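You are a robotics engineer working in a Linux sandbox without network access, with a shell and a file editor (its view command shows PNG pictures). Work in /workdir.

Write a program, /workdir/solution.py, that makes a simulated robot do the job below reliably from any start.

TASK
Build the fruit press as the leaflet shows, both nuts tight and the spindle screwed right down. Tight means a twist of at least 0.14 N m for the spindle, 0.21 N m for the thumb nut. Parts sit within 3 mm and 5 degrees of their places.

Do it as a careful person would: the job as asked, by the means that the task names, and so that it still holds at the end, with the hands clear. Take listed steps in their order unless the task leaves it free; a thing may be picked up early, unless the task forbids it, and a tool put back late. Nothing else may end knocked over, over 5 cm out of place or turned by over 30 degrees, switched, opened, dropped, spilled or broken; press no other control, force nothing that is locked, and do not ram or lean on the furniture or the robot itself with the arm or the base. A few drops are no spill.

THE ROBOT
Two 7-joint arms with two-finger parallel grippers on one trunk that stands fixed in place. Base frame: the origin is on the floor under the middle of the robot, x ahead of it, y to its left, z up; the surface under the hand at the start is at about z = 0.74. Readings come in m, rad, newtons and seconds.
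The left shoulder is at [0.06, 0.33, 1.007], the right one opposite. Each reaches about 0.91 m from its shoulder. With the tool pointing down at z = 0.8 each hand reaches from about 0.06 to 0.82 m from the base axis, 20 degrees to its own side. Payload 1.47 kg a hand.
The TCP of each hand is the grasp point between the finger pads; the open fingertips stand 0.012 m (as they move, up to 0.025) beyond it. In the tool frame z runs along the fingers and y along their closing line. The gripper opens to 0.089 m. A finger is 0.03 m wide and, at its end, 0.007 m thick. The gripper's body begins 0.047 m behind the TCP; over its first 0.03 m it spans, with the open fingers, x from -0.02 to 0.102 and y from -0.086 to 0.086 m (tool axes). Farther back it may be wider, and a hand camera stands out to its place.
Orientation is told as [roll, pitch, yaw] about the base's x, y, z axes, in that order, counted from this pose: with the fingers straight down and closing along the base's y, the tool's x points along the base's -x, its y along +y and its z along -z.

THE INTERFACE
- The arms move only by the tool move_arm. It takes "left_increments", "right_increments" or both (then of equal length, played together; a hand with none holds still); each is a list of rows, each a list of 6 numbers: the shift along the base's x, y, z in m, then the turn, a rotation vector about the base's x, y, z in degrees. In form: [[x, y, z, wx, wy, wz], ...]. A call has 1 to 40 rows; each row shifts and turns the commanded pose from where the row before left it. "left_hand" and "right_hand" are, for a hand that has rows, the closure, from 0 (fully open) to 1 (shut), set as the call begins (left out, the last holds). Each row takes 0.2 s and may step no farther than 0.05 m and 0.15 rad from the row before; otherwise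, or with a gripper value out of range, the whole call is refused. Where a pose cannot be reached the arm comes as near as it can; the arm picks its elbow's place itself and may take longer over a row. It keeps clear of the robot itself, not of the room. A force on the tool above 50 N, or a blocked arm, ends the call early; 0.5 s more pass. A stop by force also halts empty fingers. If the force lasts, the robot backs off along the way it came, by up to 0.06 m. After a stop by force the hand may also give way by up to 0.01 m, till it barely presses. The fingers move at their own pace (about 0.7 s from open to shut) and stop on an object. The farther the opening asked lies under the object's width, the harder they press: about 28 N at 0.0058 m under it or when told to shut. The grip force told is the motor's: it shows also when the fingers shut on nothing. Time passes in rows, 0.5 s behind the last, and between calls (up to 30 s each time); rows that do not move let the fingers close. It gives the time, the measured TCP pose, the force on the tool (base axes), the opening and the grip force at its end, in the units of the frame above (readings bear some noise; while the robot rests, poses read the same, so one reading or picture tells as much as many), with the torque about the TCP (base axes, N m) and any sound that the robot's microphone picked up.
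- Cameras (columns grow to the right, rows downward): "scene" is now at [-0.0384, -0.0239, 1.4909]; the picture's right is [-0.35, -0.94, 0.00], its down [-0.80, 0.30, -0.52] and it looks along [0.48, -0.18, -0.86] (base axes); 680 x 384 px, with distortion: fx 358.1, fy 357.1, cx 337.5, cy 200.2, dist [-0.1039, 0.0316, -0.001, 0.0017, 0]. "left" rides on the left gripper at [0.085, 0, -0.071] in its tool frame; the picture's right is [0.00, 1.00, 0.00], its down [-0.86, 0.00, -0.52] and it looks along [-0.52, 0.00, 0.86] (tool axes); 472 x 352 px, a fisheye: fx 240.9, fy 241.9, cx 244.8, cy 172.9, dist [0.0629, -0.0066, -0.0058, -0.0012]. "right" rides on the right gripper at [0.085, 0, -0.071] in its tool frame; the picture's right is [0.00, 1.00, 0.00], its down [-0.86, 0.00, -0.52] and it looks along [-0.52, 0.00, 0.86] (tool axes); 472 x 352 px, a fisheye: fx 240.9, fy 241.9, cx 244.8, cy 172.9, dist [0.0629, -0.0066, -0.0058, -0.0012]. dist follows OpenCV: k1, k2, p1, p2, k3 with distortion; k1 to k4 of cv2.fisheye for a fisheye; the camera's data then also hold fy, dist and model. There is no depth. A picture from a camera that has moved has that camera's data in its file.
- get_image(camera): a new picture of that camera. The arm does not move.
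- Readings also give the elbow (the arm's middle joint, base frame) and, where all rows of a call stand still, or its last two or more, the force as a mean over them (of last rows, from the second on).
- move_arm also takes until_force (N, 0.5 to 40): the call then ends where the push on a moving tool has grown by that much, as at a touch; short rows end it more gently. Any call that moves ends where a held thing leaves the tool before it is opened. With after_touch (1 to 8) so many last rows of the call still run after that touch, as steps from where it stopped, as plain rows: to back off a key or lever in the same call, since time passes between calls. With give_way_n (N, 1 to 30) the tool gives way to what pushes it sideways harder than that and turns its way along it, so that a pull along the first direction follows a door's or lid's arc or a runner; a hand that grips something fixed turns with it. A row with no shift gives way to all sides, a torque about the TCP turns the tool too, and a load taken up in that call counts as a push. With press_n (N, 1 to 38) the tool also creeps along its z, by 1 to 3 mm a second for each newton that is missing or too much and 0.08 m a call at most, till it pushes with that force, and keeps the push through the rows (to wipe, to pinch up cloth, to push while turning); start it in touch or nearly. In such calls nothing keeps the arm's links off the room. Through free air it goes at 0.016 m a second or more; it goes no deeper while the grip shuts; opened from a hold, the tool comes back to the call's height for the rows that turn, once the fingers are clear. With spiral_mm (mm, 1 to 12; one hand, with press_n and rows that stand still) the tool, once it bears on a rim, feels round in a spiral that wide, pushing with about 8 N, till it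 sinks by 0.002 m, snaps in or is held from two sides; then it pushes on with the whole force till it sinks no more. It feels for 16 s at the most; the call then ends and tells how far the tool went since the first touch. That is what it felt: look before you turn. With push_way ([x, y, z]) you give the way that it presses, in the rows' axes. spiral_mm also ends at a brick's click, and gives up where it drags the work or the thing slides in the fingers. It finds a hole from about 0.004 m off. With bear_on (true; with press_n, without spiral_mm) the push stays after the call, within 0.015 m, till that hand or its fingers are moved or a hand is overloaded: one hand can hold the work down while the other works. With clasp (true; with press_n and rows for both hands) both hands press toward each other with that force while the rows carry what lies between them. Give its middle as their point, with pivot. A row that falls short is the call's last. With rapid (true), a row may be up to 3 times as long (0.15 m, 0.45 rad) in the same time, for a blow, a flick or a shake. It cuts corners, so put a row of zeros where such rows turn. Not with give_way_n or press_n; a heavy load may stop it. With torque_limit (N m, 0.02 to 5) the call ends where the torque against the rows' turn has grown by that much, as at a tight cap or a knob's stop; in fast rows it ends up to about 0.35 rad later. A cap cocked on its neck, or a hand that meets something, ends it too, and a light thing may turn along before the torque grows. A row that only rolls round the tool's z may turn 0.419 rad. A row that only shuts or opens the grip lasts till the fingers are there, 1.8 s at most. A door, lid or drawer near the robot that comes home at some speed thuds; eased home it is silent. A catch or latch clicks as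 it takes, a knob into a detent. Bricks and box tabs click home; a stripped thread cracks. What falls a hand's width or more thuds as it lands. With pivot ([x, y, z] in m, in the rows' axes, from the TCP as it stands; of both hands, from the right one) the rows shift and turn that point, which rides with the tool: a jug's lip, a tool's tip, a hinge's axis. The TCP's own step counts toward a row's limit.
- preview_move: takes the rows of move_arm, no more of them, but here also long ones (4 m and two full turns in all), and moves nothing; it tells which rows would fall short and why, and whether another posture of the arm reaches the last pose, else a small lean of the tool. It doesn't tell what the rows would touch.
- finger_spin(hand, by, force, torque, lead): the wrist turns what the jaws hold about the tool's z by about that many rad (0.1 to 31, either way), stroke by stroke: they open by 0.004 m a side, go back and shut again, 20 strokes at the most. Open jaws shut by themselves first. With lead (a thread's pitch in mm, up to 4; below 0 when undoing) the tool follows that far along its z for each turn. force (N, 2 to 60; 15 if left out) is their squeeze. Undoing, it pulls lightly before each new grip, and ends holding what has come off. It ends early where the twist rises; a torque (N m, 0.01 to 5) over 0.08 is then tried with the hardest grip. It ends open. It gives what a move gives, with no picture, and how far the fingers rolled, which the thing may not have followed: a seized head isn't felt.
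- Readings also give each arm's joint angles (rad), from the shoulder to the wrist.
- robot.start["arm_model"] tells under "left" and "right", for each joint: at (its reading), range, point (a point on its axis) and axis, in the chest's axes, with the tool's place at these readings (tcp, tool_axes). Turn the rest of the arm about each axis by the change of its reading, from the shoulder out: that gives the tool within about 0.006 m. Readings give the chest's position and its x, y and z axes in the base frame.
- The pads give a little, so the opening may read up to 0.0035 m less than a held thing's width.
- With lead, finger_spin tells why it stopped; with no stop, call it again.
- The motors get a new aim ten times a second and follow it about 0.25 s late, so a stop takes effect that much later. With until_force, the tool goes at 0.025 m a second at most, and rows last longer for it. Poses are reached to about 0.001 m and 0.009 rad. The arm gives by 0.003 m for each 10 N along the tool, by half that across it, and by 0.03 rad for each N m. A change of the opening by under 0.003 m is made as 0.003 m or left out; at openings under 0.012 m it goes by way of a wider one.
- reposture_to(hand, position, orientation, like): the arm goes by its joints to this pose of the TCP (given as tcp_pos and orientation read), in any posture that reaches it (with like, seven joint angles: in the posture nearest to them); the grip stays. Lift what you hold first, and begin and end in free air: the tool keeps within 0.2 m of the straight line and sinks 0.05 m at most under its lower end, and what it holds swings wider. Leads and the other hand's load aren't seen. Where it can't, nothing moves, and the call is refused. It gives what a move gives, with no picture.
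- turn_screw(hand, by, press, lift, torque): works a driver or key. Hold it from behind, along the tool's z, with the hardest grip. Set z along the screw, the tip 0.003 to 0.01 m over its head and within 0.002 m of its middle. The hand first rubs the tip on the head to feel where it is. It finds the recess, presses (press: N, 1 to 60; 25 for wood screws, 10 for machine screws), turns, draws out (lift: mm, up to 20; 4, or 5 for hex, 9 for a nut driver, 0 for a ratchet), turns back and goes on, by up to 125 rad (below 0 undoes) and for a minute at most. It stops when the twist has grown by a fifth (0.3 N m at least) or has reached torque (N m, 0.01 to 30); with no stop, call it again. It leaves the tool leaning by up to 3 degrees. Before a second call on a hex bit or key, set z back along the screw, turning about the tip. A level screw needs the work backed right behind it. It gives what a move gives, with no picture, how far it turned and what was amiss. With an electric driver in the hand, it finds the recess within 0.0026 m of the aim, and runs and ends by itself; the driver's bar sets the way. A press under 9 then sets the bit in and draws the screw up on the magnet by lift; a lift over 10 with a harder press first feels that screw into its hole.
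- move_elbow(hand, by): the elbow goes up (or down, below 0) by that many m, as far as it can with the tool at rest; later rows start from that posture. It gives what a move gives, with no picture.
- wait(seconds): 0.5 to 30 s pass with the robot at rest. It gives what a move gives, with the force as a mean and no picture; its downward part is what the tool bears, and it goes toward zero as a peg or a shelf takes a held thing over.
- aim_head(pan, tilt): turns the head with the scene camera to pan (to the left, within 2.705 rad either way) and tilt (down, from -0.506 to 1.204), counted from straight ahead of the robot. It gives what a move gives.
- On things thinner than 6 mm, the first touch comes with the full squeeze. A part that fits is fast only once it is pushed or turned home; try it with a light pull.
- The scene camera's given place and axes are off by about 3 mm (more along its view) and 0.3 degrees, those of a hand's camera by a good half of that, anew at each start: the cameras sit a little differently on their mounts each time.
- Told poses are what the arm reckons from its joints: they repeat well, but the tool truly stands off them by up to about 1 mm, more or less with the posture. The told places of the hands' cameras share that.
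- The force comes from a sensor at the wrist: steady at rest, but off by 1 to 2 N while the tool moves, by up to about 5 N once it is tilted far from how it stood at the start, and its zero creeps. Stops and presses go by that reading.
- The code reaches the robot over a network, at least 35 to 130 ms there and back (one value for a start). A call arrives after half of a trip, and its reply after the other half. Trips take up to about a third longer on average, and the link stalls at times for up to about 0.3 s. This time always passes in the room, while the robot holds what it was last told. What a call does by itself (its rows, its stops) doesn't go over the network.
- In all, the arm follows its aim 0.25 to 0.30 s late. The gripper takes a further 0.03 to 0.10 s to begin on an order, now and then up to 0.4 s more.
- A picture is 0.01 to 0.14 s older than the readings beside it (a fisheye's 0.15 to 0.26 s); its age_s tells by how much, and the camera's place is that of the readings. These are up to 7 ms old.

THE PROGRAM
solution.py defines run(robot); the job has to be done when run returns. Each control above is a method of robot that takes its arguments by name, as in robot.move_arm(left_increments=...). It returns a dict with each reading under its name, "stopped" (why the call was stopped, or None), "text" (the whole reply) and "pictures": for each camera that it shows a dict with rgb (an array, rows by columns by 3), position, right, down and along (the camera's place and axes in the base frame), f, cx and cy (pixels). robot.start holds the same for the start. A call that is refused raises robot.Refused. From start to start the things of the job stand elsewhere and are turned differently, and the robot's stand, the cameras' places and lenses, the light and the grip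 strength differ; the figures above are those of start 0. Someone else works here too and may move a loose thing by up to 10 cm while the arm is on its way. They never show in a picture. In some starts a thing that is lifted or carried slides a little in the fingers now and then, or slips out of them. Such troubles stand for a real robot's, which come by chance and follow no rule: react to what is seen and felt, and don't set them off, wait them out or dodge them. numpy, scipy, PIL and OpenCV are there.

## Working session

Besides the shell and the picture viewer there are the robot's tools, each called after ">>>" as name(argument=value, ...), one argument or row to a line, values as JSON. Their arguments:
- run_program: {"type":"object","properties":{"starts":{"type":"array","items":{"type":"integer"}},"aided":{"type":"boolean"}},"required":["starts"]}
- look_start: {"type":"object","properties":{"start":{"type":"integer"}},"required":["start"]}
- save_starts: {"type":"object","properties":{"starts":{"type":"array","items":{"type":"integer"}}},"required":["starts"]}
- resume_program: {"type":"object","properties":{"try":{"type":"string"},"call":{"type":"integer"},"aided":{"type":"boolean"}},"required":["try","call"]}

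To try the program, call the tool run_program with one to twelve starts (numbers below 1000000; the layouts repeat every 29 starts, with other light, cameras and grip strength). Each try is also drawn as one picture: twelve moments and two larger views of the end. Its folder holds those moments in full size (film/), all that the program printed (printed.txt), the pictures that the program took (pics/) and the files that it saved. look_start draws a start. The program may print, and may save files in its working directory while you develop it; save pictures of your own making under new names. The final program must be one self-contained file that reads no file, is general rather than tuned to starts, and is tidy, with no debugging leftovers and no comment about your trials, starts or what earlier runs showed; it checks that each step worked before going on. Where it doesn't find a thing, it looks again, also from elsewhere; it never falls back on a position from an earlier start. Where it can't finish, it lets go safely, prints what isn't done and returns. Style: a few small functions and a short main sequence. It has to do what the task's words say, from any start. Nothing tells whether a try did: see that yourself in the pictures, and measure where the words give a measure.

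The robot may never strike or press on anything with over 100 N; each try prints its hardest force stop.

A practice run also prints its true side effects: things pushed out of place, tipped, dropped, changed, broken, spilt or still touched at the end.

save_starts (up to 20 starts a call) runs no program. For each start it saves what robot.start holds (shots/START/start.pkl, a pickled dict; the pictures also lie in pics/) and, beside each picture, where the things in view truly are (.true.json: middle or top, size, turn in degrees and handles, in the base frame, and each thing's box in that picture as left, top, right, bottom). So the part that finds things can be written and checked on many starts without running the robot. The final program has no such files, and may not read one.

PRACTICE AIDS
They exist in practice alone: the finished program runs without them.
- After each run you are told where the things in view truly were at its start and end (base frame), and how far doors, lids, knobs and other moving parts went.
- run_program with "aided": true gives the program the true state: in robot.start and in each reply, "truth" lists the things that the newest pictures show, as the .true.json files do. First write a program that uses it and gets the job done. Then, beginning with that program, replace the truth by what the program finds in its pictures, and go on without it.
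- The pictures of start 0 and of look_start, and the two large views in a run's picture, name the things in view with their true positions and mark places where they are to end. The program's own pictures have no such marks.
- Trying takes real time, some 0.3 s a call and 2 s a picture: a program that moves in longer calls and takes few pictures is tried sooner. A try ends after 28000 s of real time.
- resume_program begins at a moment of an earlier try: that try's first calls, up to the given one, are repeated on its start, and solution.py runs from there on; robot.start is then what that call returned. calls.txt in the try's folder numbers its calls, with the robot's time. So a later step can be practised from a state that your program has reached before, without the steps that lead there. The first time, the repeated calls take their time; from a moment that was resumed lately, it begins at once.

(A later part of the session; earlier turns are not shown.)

```bash
cd /workdir; cat src/look.py src/search.py; cat dev/t_lean.py dev/lean.py dev/build.sh dev/hooks.py dev/final.py
```

```text
# ---------------------------------------------------------------- looking about

STATIONS = (0.36, 45), (0.60, 42), (0.56, 8), (0.56, -26), (0.34, -38), (0.30, 2)


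def rise(bench, hand, load=None, height=0.0):
    """The poses that take a hand straight up, above everything and to a height."""
    foot = hand.pose
    heights = np.linspace(0, max(bench.sky(foot, load)[2, 3], height) - foot[2, 3], 5)[1:]
    return [shifted(foot, z=z) for z in heights if z > MM]


def travel(bench, hand, pose, load=None, opening=None):
    """Up, across above everything, and gently down to a pose."""
    if hand is not bench.busy:
        park(bench)
    height = max(bench.sky(end, load)[2, 3] for end in (hand.pose, pose))
    if not load and (hand is not bench.busy or hand.contorted()):
        height += 0.05
        hand.move(*rise(bench, hand, height=height))
        hand.reposture(hand.within_reach(shifted(pose, z=height - pose[2, 3])))
    bench.busy = hand
    above, (sky, *down) = hand.within_reach(shifted(pose, z=height - pose[2, 3])), bench.descent(hand, pose, load)
    hand.move(*rise(bench, hand, load, height), above, sky, pace=1 if load else 1.5, opening=opening)
    if down and hand.creep(*down, force=8) > 5 * MM:
        raise Trouble("something is in the way")


def park(bench):
    hand = bench.busy
    with contextlib.suppress(Trouble):
        hand.move(*rise(bench, hand, height=bench.sky(hand.pose)[2, 3] + 0.05))
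    hand.reposture(aimed((0.24, hand.sign * 0.63, 1.1), hand.sign * 60))


def look_at(bench, hand, target, turn=0, lean=-18, close=False):
    """A view of a point from above everything or from close by, turned and leaning as far as the arm allows."""
    for low, share in itertools.product((close, False), (1, 0.7, 0.4, 0)):
        tool = aimed((0, 0, 0), bearing_of(target - hand.shoulder) + share * turn, share * lean)
        sight, camera = apply(tool, (-0.31, 0, 0.95)), apply(tool, (0.085, 0, -0.071))
        height = target[2] + 0.09 if low else bench.sky(tool)[2, 3] + 0.01
        pose = hand.within_reach(frame(target - camera + sight * (height + camera[2] - target[2]) / sight[2]) @ tool)
        if strain(hand, pose) < np.inf and all(bench.room(hand, step, FULL_OPENING) > 15 * MM for step in bench.descent(hand, pose)):
            with contextlib.suppress(Trouble):
                travel(bench, hand, pose, opening=FULL_OPENING)
            break
    return hand.look()


def look_around(bench, hand, target, close=False):
    return [look_at(bench, hand, target, turn, lean, close) for turn, lean in ((0, -25), (-80, 0), (80, 0))]


def sweep(bench, turn=0):
    hand, views = bench.right, []
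    for radius, heading in STATIONS:
        pose = aimed(hand.shoulder * (1, 1, 0) + around(radius, heading, 1.07), heading + turn, -18)
        travel(bench, hand, pose, opening=FULL_OPENING)
        views.append(hand.look())
    return views


def calibrate(bench, hand):
    """Learn how the hand's camera truly sits, and where the base stands as this arm reckons it."""
    base = bench.base
    views = [look_at(bench, hand, apply(base.pose, (0, 0, 0.05)), turn, lean)
             for turn, lean in ((0, -18), (-85, -10), (-85, -35), (0, 10), (85, -35), (85, -10))]
    pose = shifted(base.pose, z=TABLE_Z - base.pose[2, 3])
    for _ in range(2):
        mount, guess = views[0].mount, pose
        values, match = adjust(views, BASE, lambda view, v: (nudged(guess, v, guess), view.told @ nudged(mount, v[6:], np.eye(4))),
                               (5, 5, 0.7, 0, 0, 2, 2, 2, 3, 0.3, 0.3, 0.3), bench.bodies(base), np.zeros(12), (6, 4, 3, 2, 1.5, 1.5))
        pose, hand.mount = nudged(guess, values, guess), nudged(mount, values[6:], np.eye(4))
        for view in views:
            view.mount = hand.mount
    log("calibrated", hand.side, match, hand.mount[:3, 3] / MM, turn_of(hand.mount), pose[:3, 3], turn_of(pose))
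    hand.base = pose


def refit(bench, thing, views, pose, spread):
    """Fit a resting thing from a guess of its pose, with a spread along and about the robot's axes."""
    shape, others = bench.looks(thing)
    pose, match = fit(views, shape, pose, others, spread, inverse(pose) @ frame((pose @ thing.middle)[:3, 3]), reaches=(6, 4, 3, 2, 1.5, 1.5))
    sunk = max(TABLE_Z - apply(pose, shape.points)[:, 2].min(), min(-gap(shape, pose, others), 2.5 * MM), 0) if spread[2] else 0
    return shifted(pose, z=sunk), match


def sightings(bench, thing, views, near=None):
    """Where a thing seems to be, near a point or anywhere, as (score, pose) pairs, the likeliest first."""
    (shape, others), found = bench.looks(thing), []
    area = bench.area if near is None else np.clip(near[:2] + np.c_[[-1, 1]] * (0.12 + 1.7 * shape.radius), *bench.area)
    kin = [body for body in others if body[0] is shape]
    masked = kin if shape is STAVE else [body for body in others if body[0] is not HOLDER]
    for rest in thing.rests:
        round_, extent = thing.period < 90 and abs(rest[2, 2]) > 0.999, np.abs(apply(rest, shape.points)[:, :2]).max()
        yaws = [0] if round_ else np.arange(0, thing.period if rest is UPRIGHT else 360, np.degrees(5 * MM / extent))
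        spread = (3, 3, 0, 0, 0, 3 * (not round_)) if rest is UPRIGHT or round_ else (3, 3, 4, 5, 5, 5) if shape is STAVE else (3, 3, 2, 3, 3, 3)
        for score, guess in search(views, shape, thing.colour, rest, yaws, *area, masked, count=2):
            pose, match = refit(bench, thing, views, guess, spread)
            table_edge = shape is BAR and rest is not UPRIGHT and pose[0, 3] < bench.area[0, 0] + 0.06
            unlikely = table_edge or gap(shape, pose, kin) < -3.5 * MM or shape is NUT and score < 0.65
            found.append((min(score, 1) + match - unlikely - 0.2 * (rest[2, 2] < -0.9), pose, score, match))
    found.sort(key=lambda sighting: -sighting[0])
    log("found", thing.name, *(f"{s:.2f}+{m:.2f} {(p @ thing.middle)[:3, 3] * 1000} t{180 - tilt_of(p):.0f}" for _, p, s, m in found[:2]))
    return [sighting[:2] for sighting in found]


def survey(bench):
    views = sweep(bench)
    bench.leaflet.pose = leaflet_foot(views, (0.45, -0.92), (1.3, 0.5))
    bench.base.pose = sightings(bench, bench.base, views)[0][1]
    calibrate(bench, bench.right)
    bench.base.pose = bench.right.base
    for view in views:
        view.mount = bench.right.mount
    for thing in bench.things[2:]:
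        if thing not in bench.staves:
            bench.put(thing, sightings(bench, thing, views)[0][1])
    save(bench, "survey")


def block_pose(bench, pose):
    """The block's pose, or that with its ends swapped: whichever lays its socket where the pictures show one."""
    hand, poses, views = bench.right, (pose, pose @ flipped(BLOCK)), []
    for end in poses:
        turn = wrapped(bearing_of(-end[:3, 2]) - bearing_of(end[:3, 3] - hand.shoulder))
        views += [look_at(bench, hand, end[:3, 3], turn * (tilt_of(end) > 45), 20)] if tilt_of(end) < 135 else []
    matches = [fit(views, SOCKET, end, [(BLOCK, end), *bench.bodies(bench.block)], (1.5, 1.5, 2, 0, 0, 0))[1] for end in poses]
    log("socket", *matches)
    return poses[np.argmax([match or 0.4 for match in matches])]


def nut_pose(bench, nut, pose, views):
    """How a nut rests where it was seen: its silhouette tells if and how it lies, its boss if it stands on its head."""
    middle = apply(pose, NUT.middle)[:2]
    grid = table_grid(middle - 0.024, middle + 0.024, 0.5 * MM)
    brass = top_view(views, [view.clear(bench.bodies(nut)) for view in views], grid + (0, 0, 13 * MM), BRASS)[0] > 0.6
    if not brass.any():
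        return pose

    def overlap(guess):
        inside = NUT.distance(apply(inverse(guess), grid + (0, 0, 9 * MM))) < 0.5 * MM
        return (inside & brass).sum() / (inside | brass).sum()

    spot = frame(grid[brass].mean(0))
    lying = max((spot @ yawed(yaw) @ shifted(FALLEN_NUT[1], y=MM) for yaw in range(0, 360, 5)), key=overlap)
    boss = fit(views, BOSS, spot @ FALLEN_NUT[0], bench.bodies(nut), (0.5, 0.5, 0.5, 0, 0, 0), reaches=(2, 1.5))[1]
    log("nut", overlap(lying), overlap(lying @ flipped(NUT)), overlap(spot), bearing_of(lying[:3, 2]), boss)
    return lying if overlap(lying) > overlap(spot) else spot @ FALLEN_NUT[0] if boss > 0.3 else spot


def locate(bench, thing, near):
    """Find a thing, first near a point and then anywhere on the table."""

    def hints():
        yield near
        for turn in (0, 70):
            yield from ((pose @ thing.middle)[:3, 3] for _, pose in sightings(bench, thing, sweep(bench, turn))[:3])

    hand, enough = bench.right, 1.35 if thing.shape in (STAVE, BAR) else 1
    for hint in hints():
        views = [look_at(bench, hand, hint)]
        score, pose = sightings(bench, thing, views, hint)[0]
        if bench.mishaps or score < 1.3 or tilt_of(pose) < 179.9 or np.linalg.norm((pose[:3, 3] - hint)[:2]) > 0.03:
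            hint = (pose @ thing.middle)[:3, 3] if score > enough else hint
            views += look_around(bench, hand, hint, close=thing.shape is NUT and score > enough)
            score, pose = sightings(bench, thing, views, hint)[0]
        if score > enough:
            if len(views) > 1 and thing.shape in (BLOCK, NUT):
                pose = block_pose(bench, pose) if thing is bench.block else nut_pose(bench, thing, pose, views)
            return bench.put(thing, pose)
    raise Trouble(f"the {thing.name} is nowhere to be seen")


def top_view(views, masks, grid, colour):
    """Likeness to a colour and the edges' doubled direction on a level grid, over all views."""
    (low, high), likeness, edges, total = np.reshape(colour, (-1, 1, 1, 3, 2)).transpose(4, 0, 1, 2, 3), 0, 0, 0.02
    for view, mask in zip(views, masks):
        pixels, way = view.project(grid), view.pose[:3, 3] - grid
        weight = view.sample(pixels, mask) * (0.1 * way[..., 2] / np.linalg.norm(way, axis=-1) ** 3) ** 1.5
        tones = view.sample(pixels, view.tones)
        down, across = np.gradient(tones * (1.5, 1.5, 1), axis=(0, 1))
        square = ((down + 1j * across) ** 2).sum(-1)
        likeness += weight * np.clip(np.minimum(tones - low, high - tones) / (0.06, 0.08, 0.2) + 0.5, 0, 1).prod(-1).max(0)
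        edges += weight * square / (np.abs(square) + 0.05 ** 2)
        total += weight
    return likeness / total, edges / total


def stencils(shape, rest, step):
    """For each level of a shape seen from above: its height, where its colour and its edges lie."""
    sky = np.array([0, 0, 99.0])
    points, ways = shape.edges(apply(inverse(rest), sky), step / 2)
    points, ways = apply(rest, points), ways @ rest[:3, :3].T
    lifted = apply(inverse(rest), points[:, None] + np.outer(np.arange(3, 40, 3) * MM, (0, 0, 1)))
    top = (np.abs(ways[:, 2]) < 0.7) & (shape.distance(lifted)[:, 0] > 0.15 * MM) & (shape.distance(lifted).min(1) > 0)
    points, ways = points[top], ways[top]
    span = int(np.hypot(*points[:, :2].T).max() / step) + 6
    patch = table_grid((-span * step,) * 2, ((span + 0.5) * step,) * 2, step) * (1, 1, 0)
    levels, found = np.round(points[:, 2] / (7 * MM)), []
    for level in [level for level in set(levels) if np.mean(levels == level) > 0.05]:
        here, height = levels == level, points[levels == level, 2].mean()
        below, above = (shape.distance(apply(inverse(rest), patch + (0, 0, height + z))) for z in (-MM, 12 * MM))
        edges = np.zeros(below.shape, complex)
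        np.add.at(edges, tuple((points[here, :2] / step + span).round().astype(int).T), -(ways[here] @ (1, -1j, 0)) ** 2)
        inner, outer = (below < 0) & (above > 0), (below > 3 * MM) & (below < 9 * MM)
        found.append((height, here.mean() * (inner / max(1, inner.sum()) - outer / outer.sum()), edges / len(points)))
    return found


def search(views, shape, colour, rest, yaws, low, high, others=(), count=3, step=2 * MM):
    """The poses on the table where a shape's colour and edges show best, with their scores."""
    grid, masks = table_grid(low, high, step), [view.clear(others) for view in views]
    scores = np.zeros((len(yaws), *grid.shape[:2]), np.float32)
    for height, paint, rim in stencils(shape, rest, step):
        likeness, edges = top_view(views, masks, grid + (0, 0, height), colour)
        for score, yaw in zip(scores, yaws):
            turn = cv2.getRotationMatrix2D((len(rim) // 2,) * 2, float(yaw), 1)
            turned = rim * np.exp(-2j * np.radians(yaw))
            for layer, kernel in ((likeness, paint / 2), (edges.real, turned.real), (edges.imag, -turned.imag)):
                kernel = cv2.warpAffine(np.float32(kernel), turn, kernel.shape)
                score += cv2.filter2D(np.float32(layer), -1, kernel, borderType=cv2.BORDER_CONSTANT)
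    best, turn, found = scores.max(0), scores.argmax(0), []
    for _ in range(count):
        at = np.unravel_index(best.argmax(), best.shape)
        found.append((float(best[at]), frame(grid[at], (0, 0, yaws[turn[at]])) @ rest))
        best[np.linalg.norm(grid - grid[at], axis=-1) < 0.02] = -1
    return found


def leaflet_foot(views, low, high, step=4 * MM):
    """The middle of the edge that the leaflet stands on, facing away from the robot."""
    grid = table_grid(low, high, step)
    paper = top_view(views, [view.clear() for view in views], grid, PAPER)[0] > 0.5
    blobs = cv2.findContours(np.uint8(paper), cv2.RETR_EXTERNAL, cv2.CHAIN_APPROX_NONE)[0]
    corners = cv2.approxPolyDP(cv2.convexHull(max(blobs, key=cv2.contourArea)), 3, True)[:, 0]
    corners = grid[corners[:, 1], corners[:, 0]]
    sides = [(a, b) for a, b in zip(corners, np.roll(corners, 1, 0)) if abs(a[1] - b[1]) > 0.15]
    a, b = sorted(min(sides, key=lambda side: side[0][0] + side[1][0]), key=lambda corner: corner[1])
    return frame((a + b) / 2, (0, 0, bearing_of(b - a) - 90))


def run(robot):
    bench = Bench(robot)
    survey(bench)
    mount(bench, bench.plate, on_base(bench, 34, 16))
    loose = [s for s in bench.staves if bench.staves.index(s) in (2, 3, 8, 9)]
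    locate(bench, bench.rack, bench.rack.pose[:3, 3])
    for angle in (0, 30):
        loose.remove(install(bench, loose, on_base(bench, 34, 16, around(55, angle)[:2], [angle + 90])))
    hand = bench.right

    def truth(tag):
        hand.look()
        log(tag, (hand.pose - tool)[:3, 3] / MM, hand.read("contact_force"), hand.read("grip_width") / MM,
            [(t["centre"], t["tilt"]) for t in hand.latest["truth"] if t["name"] == "stave" and t["centre"][2] > 0.82])

    for angle in (0, 30):
        seat = bench.base.pose @ frame(around(0.055, angle, 0.034), (0, 0, angle + 90))
        tool = min((seat @ yawed(a) @ pinch(30, 0, 98, 0).pose for a in (0, 180)), key=lambda t: strain(hand, t))
        travel(bench, hand, shifted(tool, z=0.03), opening=0.03)
        hand.move(tool, pace=0.3)
        truth("start")
        for sign in (-1, 1, -1):
            for d in (11, 13, 14, 15, 16, 17):
                hand.line_up(shifted(tool, *around(sign * d * MM, angle)[:2]), tool[:3, 3]) if d < 15 else hand.move(shifted(tool, *around(sign * d * MM, angle)[:2]), pace=0.1)
                truth(f"pushed {sign * d}")
                if d in (13, 17):
                    hand.move(tool, pace=0.2)
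                    truth("released")
                    hand.move(shifted(tool, *around(sign * 8 * MM, angle)[:2]), pace=0.2)
        hand.move(tool, shifted(tool, z=0.04), pace=0.3)
    park(bench)
import sys,glob,pickle,os,numpy as np,re
np.set_printoptions(precision=1,suppress=True,linewidth=200)
first=True
for d in sorted(sum((glob.glob(f'/workdir/runs/{r}_*') for r in sys.argv[1:]),[])):
    if not os.path.exists(d+'/state_survey.pkl'): continue
    b=pickle.load(open(d+'/state_survey.pkl','rb'))['poses'][1][:2,3]
    b=np.round((b-(0.415,-0.12))/0.05)*0.05+(0.415,-0.12)
    marks={m[2]:int(m[1]) for m in re.finditer(r'(\d+) +\d+s SAVED (\w+)',open(d+'/log.txt').read())}
    hist={}
    for n in sorted(int(x[:-4]) for x in os.listdir(d+'/v')):
        for t in pickle.load(open(f'{d}/v/{n}.pkl','rb'))['truth'] or []:
            if first and t['name']=='stave': print(t); first=False
            c=np.array(t['centre'])
            if t['name']=='stave' and abs(c[2]-0.829)<0.004 and abs(np.linalg.norm(c[:2]-b)-0.055)<0.008:
                a=int(round(np.degrees(np.arctan2(*(c[:2]-b)[::-1]))/30))%12*30
                u=np.array([np.cos(np.radians(a)),np.sin(np.radians(a))])
                hist.setdefault(a,[]).append((n,(c[:2]-b)@u*1000-55,(c[:2]-b)@(-u[1],u[0])*1000,t.get('tilt')))
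    for a,h in sorted(hist.items()):
        if np.hypot(*h[-1][1:3])>1.4:
            ch=[h[0]]+[y for x,y in zip(h,h[1:]) if np.hypot(x[1]-y[1],x[2]-y[2])>0.6]
            print(d[-11:],a,[(n,round(float(r),1),round(float(t),1),tl) for n,r,t,tl in ch+h[-1:]],{k:marks.get(k) for k in ('staves','black_hoop','red_hoop')})
cd /workdir; cat src/geometry.py src/parts.py src/vision.py src/search.py src/hand.py src/plan.py src/look.py src/steps.py dev/hooks.py ${1:-src/main.py} dev/tail.py > solution.py; python -c "import ast;ast.parse(open('solution.py').read())"


import pickle, sys, time, traceback, os
np.set_printoptions(precision=2, suppress=True, linewidth=200)
DEV = dict(n=0, views=0, clock=0, fits=[])
def print(*a, flush=False):
    with open('log.txt', 'a') as f: f.write(' '.join(map(str, a)) + '\n')
def log(*a):
    def f(x):
        if isinstance(x, (float, np.floating)): return '%.2f' % x
        if isinstance(x, np.ndarray) and x.size == 3 and 0.5 < abs(x[2]) < 1.3 and 0.1 < x[0] < 1.2 and abs(x[2]-0.9)<0.3 and abs(x[1])<1 and a[0] in ('found','calibrated'): return str((x*1000).round(1))
        return str(x)
    print('%4d %5.0fs' % (DEV['n'], DEV['clock']), *map(f, a), flush=True)
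def desc(p):
    g=p.grip.pose; tip=apply(g,(0,0,finger_reach(p.grip.width)))*1000
    lean=np.degrees(np.arcsin(-g[2,0]))
    return '%s x%.0f z%.0f lean%.0f c%.1f tw%.0f/%.0f st%.2f'%(p.hand.side[0],tip[0],tip[2]-15*abs(g[2,0]),lean,p.grip.cost,p.hand.wrist(p.pick)[1],p.hand.wrist(p.goal@g)[1],p.hand.wrist(p.pick)[0])
_call = Hand.call
def call(self, control, **k):
    DEV['n'] += 1
    r = _call(self, control, **k)
    DEV['clock'] = r.get('clock', DEV['clock'])
    with open('trace.txt', 'a') as f:
        s = self.side
        kk = {a: (len(b) if a.endswith('increments') else b) for a, b in k.items() if a not in ('like',)}
        f.write(f"{DEV['n']} {DEV['clock']:.1f} {control} {kk} -> {r.get(s+'_tcp_pos')} O{r.get(s+'_orientation')} F{r.get(s+'_contact_force')} M{r.get(s+'_moment')} w{r.get(s+'_grip_width')} q{r.get(s+'_joint angles')} {r.get('stopped') or ''} {[(a,b) for a,b in r.items() if not a.startswith(('left_','right_','chest','head','clock','text','pictures','stopped','truth'))]}\n")
    return r
Hand.call = call
_look = Hand.look
def look(self):
    v = _look(self); v.n = DEV['n']; v.tool = self.pose
    os.makedirs('v', exist_ok=True)
    pickle.dump(dict(pic=v.lens, mount=v.mount, tool=self.pose, width=float(self.read('grip_width')), truth=self.latest.get('truth')), open(f'v/{v.n}.pkl', 'wb'))
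    return v
Hand.look = look
SHAPES = {id(v): k for k, v in list(globals().items()) if isinstance(v, Shape)}
_fit = fit
def fit(views, shape, pose, others=(), *a, **k):
    out = _fit(views, shape, pose, others, *a, **k)
    with open('fits.pkl', 'ab') as f:
        pickle.dump(dict(views=[v.n for v in views], mount=views[0].mount, nimg=len(views[0].images), shape=SHAPES.get(id(shape),'RACK'), guess=pose, pose=out[0], match=out[1], a=a, k=k,
                         others=[(SHAPES.get(id(s)), p) for s, p in others if id(s) in SHAPES]), f)
    return out
def save(bench, tag, **extra):
    pickle.dump(dict(poses=[t.pose for t in bench.things], mounts=[h.mount for h in bench.hands], busy=bench.busy.side, n=DEV['n'], **extra), open(f'state_{tag}.pkl', 'wb'))
    log('SAVED', tag)
def restore(bench, path):
    s = pickle.load(open('/workdir/runs/' + path, 'rb'))
    for t, p in zip(bench.things, s['poses']): t.pose = p
    for h, m in zip(bench.hands, s['mounts']): h.mount = m
    bench.busy = getattr(bench, s['busy']); DEV['n'] = s['n']
    return s
def extras(r): return [l for l in r['text'].split('\n') if not l.startswith(('left_','chest','head','clock','right_el','right_joint a','right_tcp','right_ori','right_mean','right_grip','right_cont','right joints'))]


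def true_gap(hand, thing, pose, here):
    mid = (hand.pose @ inverse(here) @ pose @ thing.middle)[:3, 3]
    t = [t for t in hand.latest.get('truth') or [] if thing.name.split()[-1] in t['name']]
    if not t: return ''
    t = min(t, key=lambda t: np.linalg.norm(t['centre'] - mid))
    return 'TRUE %s tilt %s/%.1f' % (pose[:3, :3].T @ (t['centre'] - mid) * 1000, t.get('tilt'), 180 - tilt_of(pose))
import ast, os, re
if os.path.exists('/workdir/solution.py'): os.remove('/workdir/solution.py')
names = 'geometry parts vision search hand plan look steps main'.split()
text = ''.join(open(f'/workdir/src/{n}.py').read() for n in names)
text = ''.join(l for l in text.splitlines(True) if not re.match(r'\s*(log|save)\(', l))
for a, b in [('short = hand.creep(shifted(tool, z=-0.02), force=3)', 'hand.creep(shifted(tool, z=-0.02), force=3)'),
             ('values, match = adjust(views, BASE', 'values, _ = adjust(views, BASE'),
             ('thing.pose, match = fit(look_around', 'thing.pose, _ = fit(look_around'),
             ('seen, match = fit(views, shape, stand', 'seen, _ = fit(views, shape, stand'),
             (', pose, score, match))', ', pose))'),
             ('    found.sort(key=lambda sighting: -sighting[0])\n    return [sighting[:2] for sighting in found]', '    return sorted(found, key=lambda sighting: -sighting[0])')]:
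    assert text.count(a) == 1, a
    text = text.replace(a, b)
tree = ast.parse(text)
for f in ast.walk(tree):
    if isinstance(f, ast.FunctionDef):
        ns = [n for n in ast.walk(f) if isinstance(n, ast.Name)]
        unused = ({n.id for n in ns if isinstance(n.ctx, ast.Store)} | {a.arg for a in f.args.args}) - {n.id for n in ns if isinstance(n.ctx, ast.Load)} - {'_', 'self'}
        if unused: print('unused in', f.name, unused)
        if len(re.findall(r'\b%s\b' % f.name, text)) < 2 and not f.name.startswith('__'): print('never called', f.name)
for n in tree.body:
    if isinstance(n, ast.Assign) and len(re.findall(r'\b%s\b' % n.targets[0].id, text)) < 2: print('unused', n.targets[0].id)
open('/workdir/solution.py', 'w').write(text)
print(text.count('\n'), 'lines; longest', max(map(len, text.splitlines())))
```

```bash
cd /workdir; cat src/plan.py
```

```text
# ---------------------------------------------------------------- things and how to hold them

APPROACH = 55 * MM
UPRIGHT = np.eye(4)


@dataclasses.dataclass(eq=False)
class Grip:
    """The tool's pose in a part's frame, the part's width there, how awkward it is, and if it serves to fit the part."""
    pose: np.ndarray
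    width: float
    cost: float
    firm: bool = True

    @property
    def shut(self):
        return round(self.width, 3)

    @property
    def wide(self):
        return round(self.width + 14 * MM, 3)

    @property
    def loose(self):
        return round(self.width + 4 * MM, 3)


def pinch(width, x, z, lean, bearing=0, cost=0.0):
    """A grip whose fingers point at (x, 0) and whose lowest corner is at the height z, in mm."""
    tip = np.array([x, 0, z + 15 * abs(np.sin(np.radians(lean)))]) * MM
    return Grip(backed(aimed(tip, bearing, lean), finger_reach(width * MM)), width * MM, cost + (lean / 45) ** 2)


def regripped(turn, grip):
    return Grip(turn @ grip.pose, grip.width, grip.cost)


def overturned(grip):
    """The same grip with the camera on the other side."""
    return Grip(grip.pose @ yawed(180), grip.width, grip.cost + 1.5)


def turned(degrees, grip, out=0):
    """A grip moved out along the part's y, in mm, and then turned about its z."""
    return regripped(yawed(degrees) @ frame((0, out * MM, 0)), grip)


def stave_grip(x, z, lean):
    """A grip on a stave's top, the cheaper the more of the pads bears on it."""
    grip = pinch(12, x, z, lean)
    across, _, along = apply(inverse(grip.pose), np.mgrid[-10.5:11, 0:1, 70.5:107].reshape(3, -1).T * MM).T
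    grip.cost += 300 / max(1, np.sum((np.abs(across) < 15 * MM) & (along < finger_reach(grip.width))))
    return grip


def flat_grips(width, height, slants, turn, cost):
    """Grips, from (lean, z) pairs, on a part that lies with its axis at a height. Slanting ones can stand it up."""
    return [turned(turn, pinch(width, height - 1.7 - 15 * np.cos(np.radians(lean)), z, -lean, 0, cost)) for lean, z in slants]


LEANS = range(-45, 46, 15)
SLANTS = [(35, 80), (45, 80), (55, 80), *itertools.product((70, 90), (10, 40, 70))]
PLATE_GRIPS = [pinch(24, 0, 17, lean) for lean in LEANS]
BLOCK_GRIPS = [pinch(44, -lean / 5, 100, lean) for lean in LEANS] + flat_grips(44, 12, ((55, 95), (70, 50), (90, 50)), 0, 2)
BLOCK_GRIPS += [regripped(flipped(BLOCK), grip) for grip in BLOCK_GRIPS if tilt_of(grip.pose) > 40]
STAVE_GRIPS = [stave_grip(x - lean / 4.5, z - abs(lean) / 20, lean) for lean in (-15, 0, 15) for x in range(-8, 9, 4) for z in (99, 93, 87)]
STAVE_GRIPS += [turned(90, pinch(22, -lean / 4.5, 87, lean, cost=2)) for lean in (-15, 0, 15)]
STAVE_GRIPS += flat_grips(12, 11, SLANTS, 0, 5) + [dataclasses.replace(grip, firm=False) for grip in flat_grips(22, 6, SLANTS, 90, 5)]
LUG_GRIPS = [pinch(14, 83 - lean / 10, 1.5, side * lean, 90 - 90 * side, (lean / 20) ** 2) for lean in range(5, 31, 5) for side in (-1, 1)]
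RIM_GRIPS = [turned(angle, pinch(18.3, -lean / 4, 9 - abs(lean) / 5, lean, bearing), 57)
             for angle in range(0, 180, 30) for lean in range(-30, 31, 15) for bearing in (0, 180)]
WALL_GRIPS = [turned(angle, pinch(4, -lean / 4, 3, lean, bearing, 3), 64.5)
              for angle in (0, 45, 135) for lean in range(-30, 31, 15) for bearing in (0, 180)]
BAR_GRIPS = [pinch(32, x, 3, lean, cost=abs(x) / 30) for x in (-50, -25, 0, 25, 50) for lean in LEANS]
NUT_GRIPS = [pinch(29.5, 0, 4 - abs(lean) / 20, lean, cost=abs(lean) / 15) for lean in LEANS]
NUT_GRIPS += [pinch(29.5, -1.5, 1.7, -45, cost=4), regripped(flipped(NUT), pinch(29.5, 8, 1.7, -45, cost=4))]
HANDLE_GRIPS = [regripped(frame((x * MM, 0, 57.5 * MM), (90, 0, 0)), pinch(13.6, 0, z, lean, bearing, 13 + max(z, -5)))
                for x in (-33, 33) for lean, z in ((0, -5), (0, -3), (-18, -7), (18, -7)) for bearing in (0, 180)]
SHAFT_GRIPS = [grip for roll in (83, 90, 97) for grip in flat_grips(13.5, 9.4, ((55, 8), (64, 11), (84, 5), (84, 17)), roll, 1)]
SHAFT_GRIPS += [regripped(flipped(SPINDLE), grip) for roll in (84, 96) for grip in flat_grips(13.5, 7.5, [(42, 38)], roll, 3)]
SPINDLE_GRIPS = [pinch(24, 0, 47, 0), *SHAFT_GRIPS, *map(overturned, SHAFT_GRIPS), *HANDLE_GRIPS]


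@dataclasses.dataclass(eq=False)
class Thing:
    """Something on the table. It looks the same turned by `period` degrees about its z, and may rest in several ways."""
    name: str
    shape: Shape
    colour: tuple = None
    period: int = 360
    grips: list = ()
    rests: list = (UPRIGHT,)
    pose: np.ndarray = None

    @property
    def middle(self):
        return frame(self.shape.middle)

    @property
    def fallen(self):
        return self.pose is None or abs(self.pose[2, 2]) < 0.95

    def twins(self):
        flips = [UPRIGHT, flipped(STAVE)] if self.shape is STAVE else [UPRIGHT]
        return [yawed(angle) @ flip for angle in range(0, 360, self.period) for flip in flips]


@dataclasses.dataclass(eq=False)
class Seat:
    """Poses for a part in the frame of an anchor, and how far it slides down into them."""
    anchor: Thing
    places: list
    depth: float
    threaded: bool = False


def overhang(tool, thing, held):
    """How far a held thing sticks out level from the line that the fingers close on. It may swing down about that line."""
    across = np.cross(tool[:3, 1], (0, 0, 1))
    lever = across @ (tool @ inverse(held) @ thing.middle - tool)[:3, 3]
    return across * np.clip(3 * lever, -0.15, 0.15) * (abs(lever) > 0.02 and tilt_of(tool @ inverse(held)) > 150)


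class Bench:
    """What is known of the table, and the hands that work at it."""

    def __init__(self, robot):
        latest = dict(robot.start)
        self.right, self.left = self.hands = [Hand(robot, side, latest) for side in ("right", "left")]
        self.busy, self.mishaps = self.left, []
        self.table = Thing("table", None, pose=UPRIGHT)
        self.leaflet = Thing("leaflet", LEAFLET)
        self.base = Thing("base", BASE, RED, 1)
        self.rack = Thing("rack", RACK, PALE_WOOD, 180)
        self.holder = Thing("holder", HOLDER, PALE_WOOD, 180)
        self.plate = Thing("plate", PLATE, DARK_WOOD, 15, PLATE_GRIPS)
        self.block = Thing("block", BLOCK, STEEL, 15, BLOCK_GRIPS, [UPRIGHT, *FALLEN_BLOCK])
        self.staves = [Thing("stave", STAVE, BRIGHT_WOOD, 180, STAVE_GRIPS, [UPRIGHT, *FALLEN_STAVE]) for _ in POCKETS]
        self.black_hoop = Thing("black hoop", BLACK_HOOP, BLACK, 180, LUG_GRIPS + WALL_GRIPS)
        self.red_hoop = Thing("red hoop", RED_HOOP, RED, 180, RIM_GRIPS)
        self.bar = Thing("crossbar", BAR, RED, 180, BAR_GRIPS, [UPRIGHT, resting(BAR, 90)])
        self.nuts = [Thing("thumb nut", NUT, BRASS, 15, NUT_GRIPS, [UPRIGHT, *FALLEN_NUT]) for _ in range(2)]
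        self.spindle = Thing("spindle", SPINDLE, STEEL + HANDLE, 180, SPINDLE_GRIPS,
                             [shifted(UPRIGHT, z=4 * MM), *LYING_SPINDLE, flipped(SPINDLE)])
        self.things = [self.leaflet, self.base, self.rack, *self.staves, self.black_hoop, self.red_hoop, self.bar,
                       self.block, self.plate, self.holder, *self.nuts, self.spindle]

    @property
    def area(self):
        """The corners of the part of the table that the parts lie on."""
        if self.base.pose is None:
            return np.array([(0.25, -0.6), (0.75, 0.2)])
        return self.base.pose[:2, 3] + [(-0.24, -0.67), (0.42, 0.55)]

    def bodies(self, *but):
        return [(thing.shape, thing.pose) for thing in self.things if thing.pose is not None and thing not in but]

    def racked(self):
        """The staves that stand in the rack."""
        return [stave for stave in self.staves if stave.pose is not None
                and any(apart(stave.pose, self.rack.pose @ pocket) < 5 * MM for pocket in POCKETS)]

    def strays(self, things):
        """Those of the things that have come to lie on or beside the press."""
        return [thing for thing in things if thing.pose is not None and thing not in self.racked()
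                and np.linalg.norm((thing.pose @ thing.middle - self.base.pose)[:2, 3]) < 0.15]

    def looks(self, thing):
        """The shape to look for, which for the rack includes its staves, and the bodies that may hide it."""
        if thing is not self.rack:
            return thing.shape, self.bodies(thing)
        places = [inverse(thing.pose) @ stave.pose for stave in self.racked()] if thing.pose is not None else POCKETS
        staves = [Solid(*sizes, place[:3, 3] / MM) for place in places for sizes in STAVE_SIZES]
        return Shape(*RACK.solids, *staves), self.bodies(thing, *self.racked())

    def put(self, thing, pose):
        """Note a thing's pose. The rack's staves go with it."""
        if thing is self.rack:
            for stave, pocket in zip(self.staves, POCKETS) if thing.pose is None else ():
                stave.pose = pose @ pocket
            for stave in self.racked() if thing.pose is not None else ():
                stave.pose = pose @ inverse(thing.pose) @ stave.pose
        thing.pose = pose

    def clearance(self, points, *but):
        """How far each point is, seen from above, from all things but the named ones."""
        return KDTree(np.vstack([apply(pose, shape.points)[:, :2] for shape, pose in self.bodies(*but)])).query(points[:, :2])[0]

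    def free_spots(self, thing, rest):
        """Points on the table for a thing turned as given: roomy, near the press and well apart."""
        spots = table_grid(*self.base.pose[:2, 3] + [(-0.125, -0.45), (0.16, 0.4)], 0.025).reshape(-1, 3)
        lack, found = 0.04 + np.ptp(apply(rest, thing.shape.points)[:, :2], axis=0).max() / 2 - self.clearance(spots, thing), []
        for spot in spots[np.argsort(np.linalg.norm(spots - apply(self.base.pose, (0.05, 0, 0)), axis=1) + 8 * np.maximum(lack, 0))]:
            if all(np.linalg.norm(spot - other) > 0.06 for other in found):
                found.append(spot)
        return found[:8]

    def table_stops(self, thing):
        """Seats on the table for a thing, in the ways it can rest."""
        rests = {STAVE: [UPRIGHT, *FALLEN_STAVE[:2]], BLOCK: [UPRIGHT, FALLEN_BLOCK[0]], SPINDLE: [LYING_SPINDLE[0], UPRIGHT],
                 NUT: [UPRIGHT, shifted(FALLEN_NUT[1], z=8 * MM)]}.get(thing.shape, [UPRIGHT])
        for rest in rests:
            turn = thing.period if rest is UPRIGHT or thing.shape is STAVE else 360
            for spot, yaw in itertools.product(self.free_spots(thing, rest), range(0, turn, 45)):
                if gap(thing.shape, place := frame(spot, (0, 0, yaw)) @ rest, self.bodies(thing)) > 8 * MM:
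                    yield Seat(self.table, [place], 0)

    def stopovers(self, thing):
        """Seats where a thing can be put down for a new grip."""
        if thing.shape is STAVE and not thing.fallen:
            empty = [pocket for pocket in POCKETS if all(apart(stave.pose, self.rack.pose @ pocket) > 5 * MM for stave in self.racked())]
            empty.sort(key=lambda pocket: apart(self.rack.pose @ pocket, self.base.pose))
            yield from (Seat(self.rack, [pocket], 11 * MM) for pocket in empty[:6])
        yield from self.table_stops(thing)

    def room(self, hand, tool, opening, *but):
        """How far gripper and forearm stay from the table, the wall at its right end and all things but the named ones."""
        shape, bodies, forearm = gripper(opening), self.bodies(*but), hand.forearm(tool)
        _, right, low = apply(tool, shape.points).min(0)
        arm = [other.distance(apply(inverse(pose), forearm), 0.08).min() - 0.055
               for other, pose in bodies if pose[2, 3] + other.middle[2] + other.radius > forearm[:, 2].min() - 0.08]
        return min(gap(shape, tool, bodies), *arm, 8 * (low - TABLE_Z), right - self.area[0, 1] + 0.06)

    def sky(self, tool, load=None):
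        """The pose above a tool's at which it and its load, a (thing, grip pose) pair, pass over everything."""
        low = apply(tool, gripper(0.02).points)[:, 2].min()
        if load:
            low = min(low, apply(tool @ inverse(load[1]), load[0].shape.points)[:, 2].min()) - np.linalg.norm(overhang(tool, *load))
        high = max(TABLE_Z + 0.214, *(pose[2, 3] + shape.high[2] for shape, pose in self.bodies(self.leaflet, load and load[0])), 0)
        return shifted(tool, z=max(0, high + 15 * MM - low))

    def descent(self, hand, tool, load=None):
        """The poses from a tool's sky straight down to it."""
        drop = (self.sky(tool, load) - tool)[2, 3]
        return [hand.within_reach(shifted(tool, z=z)) for z in np.linspace(drop, 0, int(drop / 0.02 + 0.99) + 1)]


# ---------------------------------------------------------------- choosing a way

@dataclasses.dataclass
class Plan:
    hand: Hand
    thing: Thing
    grip: Grip
    pick: np.ndarray
    lift: list
    seat: Seat
    place: np.ndarray
    cost: float

    @property
    def goal(self):
        return self.seat.anchor.pose @ self.place


def strain(hand, tool):
    """How awkward a tool pose is for an arm. Infinite where it cannot take it."""
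    stretch, twist = hand.wrist(tool)
    spread = np.linalg.norm((apply(tool, (0, 0, -0.247)) - hand.shoulder)[:2])
    beside = np.linalg.norm((apply(tool, [(0.09, 0, -0.08), (0, 0, -0.2)]) - hand.shoulder * (1, -1, 1))[:, :2], axis=1).min()
    if not 0.125 < stretch < FULL_STRETCH + 0.5 * MM or abs(twist) > 155 or spread < 0.19 or beside < 0.225 or tilt_of(tool) > 65:
        return np.inf
    return (twist / 180) ** 4 + (tilt_of(tool) / 90) ** 2 + max(0, stretch - 0.6) * 10 + max(0, 0.24 - stretch) * 10


def way_up(bench, hand, tool, load, aside=(0, 0)):
    """The poses from a tool's up to its sky, or None if the gripper or its load would touch something."""
    thing, grip = load

    def room_for_load(pose):
        return gap(thing.shape, pose @ inverse(grip.pose), bench.bodies(thing))

    rise, slack, path = bench.sky(tool, (thing, grip.pose))[2, 3] - tool[2, 3], min(0, room_for_load(tool)) - 1.5 * MM, []
    for height in [*(z for z in np.r_[4, 13, 27, 46, 70:300:20] * MM if z < rise), rise]:
        pose = shifted(hand.within_reach(shifted(tool, *aside, 1.15 * height)), z=-0.15 * height)
        if room_for_load(pose) < min(3 * MM, np.linalg.norm((pose - tool)[:2, 3]) + slack) or bench.room(hand, pose, grip.loose, thing) < -0.5 * MM:
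            return None
        path.append(pose)
    return path


def crowding(room):
    return np.inf if room < -0.5 * MM else 3 * max(0, 1 - room / (10 * MM)) ** 2


@functools.cache
def starts(hand, thing, grip):
    """The twins of a thing at which an arm can take it by a grip, as (strain, twin) pairs."""
    pairs = [(strain(hand, thing.pose @ twin @ grip.pose), number) for number, twin in enumerate(thing.twins)]
    return [pair for pair in pairs if pair[0] < np.inf]


@functools.cache
def ends(hand, thing, grip, seat):
    """The places and twins in a seat at which an arm can hold a thing by a grip, with the strain."""
    found = []
    for place, twin in itertools.product(range(len(seat.places)), range(len(thing.twins))) if grip.firm or not seat.depth else ():
        tool = seat.anchor.pose @ seat.places[place] @ thing.twins[twin] @ grip.pose
        if (cost := strain(hand, tool)) < np.inf and hand.wrist(shifted(tool, z=seat.depth + 5 * MM))[0] < FULL_STRETCH + 0.5 * MM:
            found.append((cost, (place, twin)))
    return found


@functools.cache
def picking(bench, hand, thing, grip, twin):
    """How crowded a grip on a thing is, the tool's pose for it and the way up from there."""
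    tool = thing.pose @ thing.twins[twin] @ grip.pose
    room = bench.room(hand, tool, grip.shut - 3 * MM, thing)
    for pose in [tool, backed(tool, 0.02), *bench.descent(hand, backed(tool, APPROACH))[::-1]]:
        room = min(room, bench.room(hand, pose, grip.wide, thing)) if crowding(room) < np.inf else room
    asides = [(0, 0)] + [around(size, angle)[:2] for size in (0.025, 0.05) for angle in range(0, 360, 45)]
    if crowding(room) < np.inf and gap(gripper(grip.wide), tool, [(thing.shape, thing.pose)]) > 0.5 * MM:
        for aside in asides if thing.shape is BAR or tilt_of(thing.pose) < 170 else asides[:1]:
            if lift := way_up(bench, hand, tool, (thing, grip), aside):
                return crowding(room), tool, lift
    return np.inf, None, None


@functools.cache
def placing(bench, hand, thing, grip, seat, end):
    """How crowded it is to hold a thing in a seat."""
    tool = seat.anchor.pose @ seat.places[end[0]] @ thing.twins[end[1]] @ grip.pose
    cost = crowding(min(bench.room(hand, tool, opening, thing) for opening in (grip.shut, grip.loose)))
    vacant = cost < np.inf and gap(thing.shape, tool @ inverse(grip.pose), bench.bodies(thing, seat.anchor)) > -4 * MM
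    return cost if vacant and way_up(bench, hand, tool, (thing, grip)) else np.inf


def choose(bench, things, seat, kind):
    """The easiest way to bring one of the things, which are like `kind`, straight into a seat, or None."""
    options, best = [], None
    for thing, hand, grip in itertools.product(things, bench.hands, kind.grips):
        cost = grip.cost + 0.8 * (hand is not bench.busy) + 0.6 * sum(bench.mishaps.count(choice) for choice in (hand, grip))
        cost -= 6 * np.linalg.norm(thing.pose[:3, 3] - bench.right.shoulder) * (len(things) > 1)
        options += [(cost + first + last, hand, grip, thing, twin, end)
                    for first, twin in starts(hand, thing, grip) for last, end in ends(hand, kind, grip, seat)]
    for cost, hand, grip, thing, twin, end in sorted(options, key=lambda option: option[0]):
        least = best.cost if best else np.inf
        if cost < least and (cost := cost + placing(bench, hand, kind, grip, seat, end)) < least:
            extra, tool, lift = picking(bench, hand, thing, grip, twin)
            if cost + extra < least:
                best = Plan(hand, thing, grip, tool, lift, seat, seat.places[end[0]] @ kind.twins[end[1]], cost + extra)
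    return best


def next_leg(bench, things, seat):
    """The first leg of a way into a seat, with as few stopovers for a new grip as can be, two at most."""
    for cached in (starts, ends, picking, placing):
        cached.cache_clear()
    if not things:
        raise Trouble("it is lost")
    kind, onward = min(things, key=lambda thing: thing.fallen), {seat: 0}
    if plan := choose(bench, things, seat, kind):
        return plan
    stops = {stop: dataclasses.replace(kind, pose=stop.anchor.pose @ stop.places[0]) for stop in bench.stopovers(kind)}
    for _ in range(2):
        goals, onward, plans = sorted(onward.items(), key=lambda goal: goal[1]), {}, []
        for stop, moved in stops.items():
            costs = (later + leg.cost for goal, later in goals if (leg := choose(bench, [moved], goal, kind)))
            if len(plans) < 6 and (cost := next(costs, None)) is not None:
                onward[stop] = cost
                plans += filter(None, [choose(bench, things, stop, kind)])
        if plans:
            return min(plans, key=lambda plan: plan.cost + onward[plan.seat])
    raise Trouble("there is no way to grip it")


def ways_out(bench, thing):
    """Ways to draw a thing toward a free spot with the fingertips, or the crossbar off its edge, as (hand, tool pose, shift)."""
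    start, others, spots = thing.pose, bench.bodies(thing), bench.free_spots(thing, thing.pose)
    middle, least = apply(start, thing.shape.middle), min(gap(thing.shape, start, others), 0) - 2 * MM
    ways = [way for way in np.array([around(0.06, bearing_of(start[:3, 2]) + angle) for angle in range(0, 360, 15)])
            if np.all((middle + way)[:2] > np.minimum(middle[:2], bench.area[0] + 0.08))
            and all(gap(thing.shape, shifted(start, *way * share), others) > least for share in (0.1, 0.3, 0.6, 1))]
    ways.sort(key=lambda way: np.linalg.norm(middle + way - spots, axis=1).min() - 9 * abs(way @ start[:3, 2]) * (thing.shape is BAR))

    def clear(hand, tool):
        return strain(hand, tool) < np.inf and all(bench.room(hand, pose, 0, thing) > 2 * MM for pose in bench.descent(hand, tool)[::-1])

    for along in (0, -0.75, 0.75):
        top = middle + start[:3, 2] * along * thing.shape.radius + (0, 0, 5 * MM)
        tools = [(hand, frame(top, (0, 0, bearing)) @ pinch(0, -13 * np.sign(lean), 0, lean).pose)
                 for hand in bench.hands for bearing in range(0, 360, 15) for lean in range(-45, 46, 15)]
        tools = sorted((choice for choice in tools if clear(*choice)), key=lambda choice: strain(*choice))
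        for way, (hand, tool) in itertools.product(ways, tools[:20]):
            if all(clear(hand, shifted(tool, *way * share)) for share in (1, 0.7, 0.35)):
                yield hand, tool, way
```

```bash
cd /workdir; ls runs/037_start114 runs/037_start115 | head -40; ls runs | tail -30; python dev/lean.py 030 032 033 2>&1 | tail -30; cat dev/tail.py; cat dev/m_end.py; cat dev/fits.py
```

```text
runs/037_start114:
calls.txt
film
film.png
pics
printed.txt
solution.py

runs/037_start115:
calls.txt
film
film.png
pics
printed.txt
solution.py
033_start82
033_start84
033_start85
034_start81
035_start81
036_start100
036_start101
036_start102
036_start103
036_start104
036_start105
036_start106
036_start107
036_start108
036_start109
036_start110
036_start111
037_start112
037_start113
037_start114
037_start115
037_start116
037_start117
037_start118
037_start119
037_start120
037_start121
037_start122
037_start123
038_start114
{'name': 'stave', 'centre': [0.476, 0.187, 0.801], 'size': [0.022, 0.012, 0.11], 'yaw': -78.0, 'tilt': 0, 'foot_top_z': [0.746, 0.856]}
/030_start8 0 [(129, -0.0, -0.0, 0), (494, -3.0, 1.0, 3), (759, -3.0, 1.0, 3)] {'staves': 464, 'black_hoop': 494, 'red_hoop': 521}
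032_start59 0 [(136, -0.0, -0.0, 0), (498, -3.0, -0.0, 3), (527, -2.0, -0.0, 2), (802, -2.0, -0.0, 2)] {'staves': 467, 'black_hoop': 498, 'red_hoop': 527}
032_start62 0 [(123, -0.0, 0.0, 0), (463, -2.0, 0.0, 3), (761, -2.0, 0.0, 3)] {'staves': 434, 'black_hoop': 463, 'red_hoop': 494}
032_start62 180 [(377, -0.0, 0.0, 0), (494, -2.0, 0.0, 2), (761, -2.0, 0.0, 2)] {'staves': 434, 'black_hoop': 463, 'red_hoop': 494}
032_start69 180 [(406, -0.0, 0.0, 0), (494, -3.0, 0.0, 3), (774, -3.0, 0.0, 3)] {'staves': 461, 'black_hoop': 494, 'red_hoop': 524}
033_start74 180 [(375, -0.0, 0.0, 0), (476, -1.0, -1.0, 0), (781, -1.0, -1.0, 0)] {'staves': 432, 'black_hoop': 476, 'red_hoop': 508}
033_start81 240 [(418, 0.1, 0.6, 0), (479, -0.8, 0.1, 0), (511, -1.7, -0.4, 2), (515, -2.2, 0.5, 2), (1004, -2.2, 0.5, 2)] {'staves': 418, 'black_hoop': 447, 'red_hoop': 479}


_run = run
def run(robot):
    try: _run(robot)
    except BaseException as e:
        print(traceback.format_exc()); sys.stdout.write('CRASH %r\n' % e)


def run(robot):
    bench = Bench(robot)
    survey(bench)
    save(bench, "survey")
    mount(bench, bench.plate, on_base(bench, 34, 16))
    mount(bench, bench.block, on_base(bench, 48, 28))
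    mount(bench, bench.bar, on_base(bench, 184, 30, yaws=[90]))
    mount_nut(bench, bench.nuts[0], -1)
    mount_nut(bench, bench.nuts[1], 1)
    mount_spindle(bench)
    look_around(bench, bench.right, bench.spindle.pose[:3, 3])
    park(bench)
"""usage: fits.py run cols size sel...   sel = view numbers (all fits of that view) ; rN = raw view"""
import sys; sys.path.insert(0,'/workdir/dev')
from common import *
def rundir(r): return sorted(glob.glob(f'/workdir/runs/{r}*'))[0]
def getview(run,n,mount=None):
    d=pickle.load(open(f'{rundir(run)}/v/{n}.pkl','rb')); v=View(d['pic'],d['mount'] if mount is None else mount,[(gripper(round(d['width'],3)),d['tool'])]); v.tool=d['tool']; v.n=n; v.width=d['width']; return v
def fits(run):
    out=[]
    with open(f'{rundir(run)}/fits.pkl','rb') as f:
        while True:
            try: out.append(pickle.load(f))
            except EOFError: return out
def others(f): return [(globals()[s],p) for s,p in f['others']]
if __name__=='__main__':
    run,cols,size=sys.argv[1],int(sys.argv[2]),int(sys.argv[3]); ims=[]; F=fits(run)
    for a in sys.argv[4:]:
        if a[0]=='r':
            a,_,box=a.partition(':'); box=list(map(int,box.split(','))) if box else None
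            ims.append(draw(getview(run,int(a[1:])),[],size=size,name=a,box=box)); continue
        for f in F:
            if f['views']==[int(a)]:
                ims.append(draw(getview(run,int(a),f['mount']),[(globals()[f['shape']],f['pose'])],others(f),size=size,name=f"{a} {f['shape']} {f['match']:.2f}",step=3*MM))
    mont(ims,cols)
```

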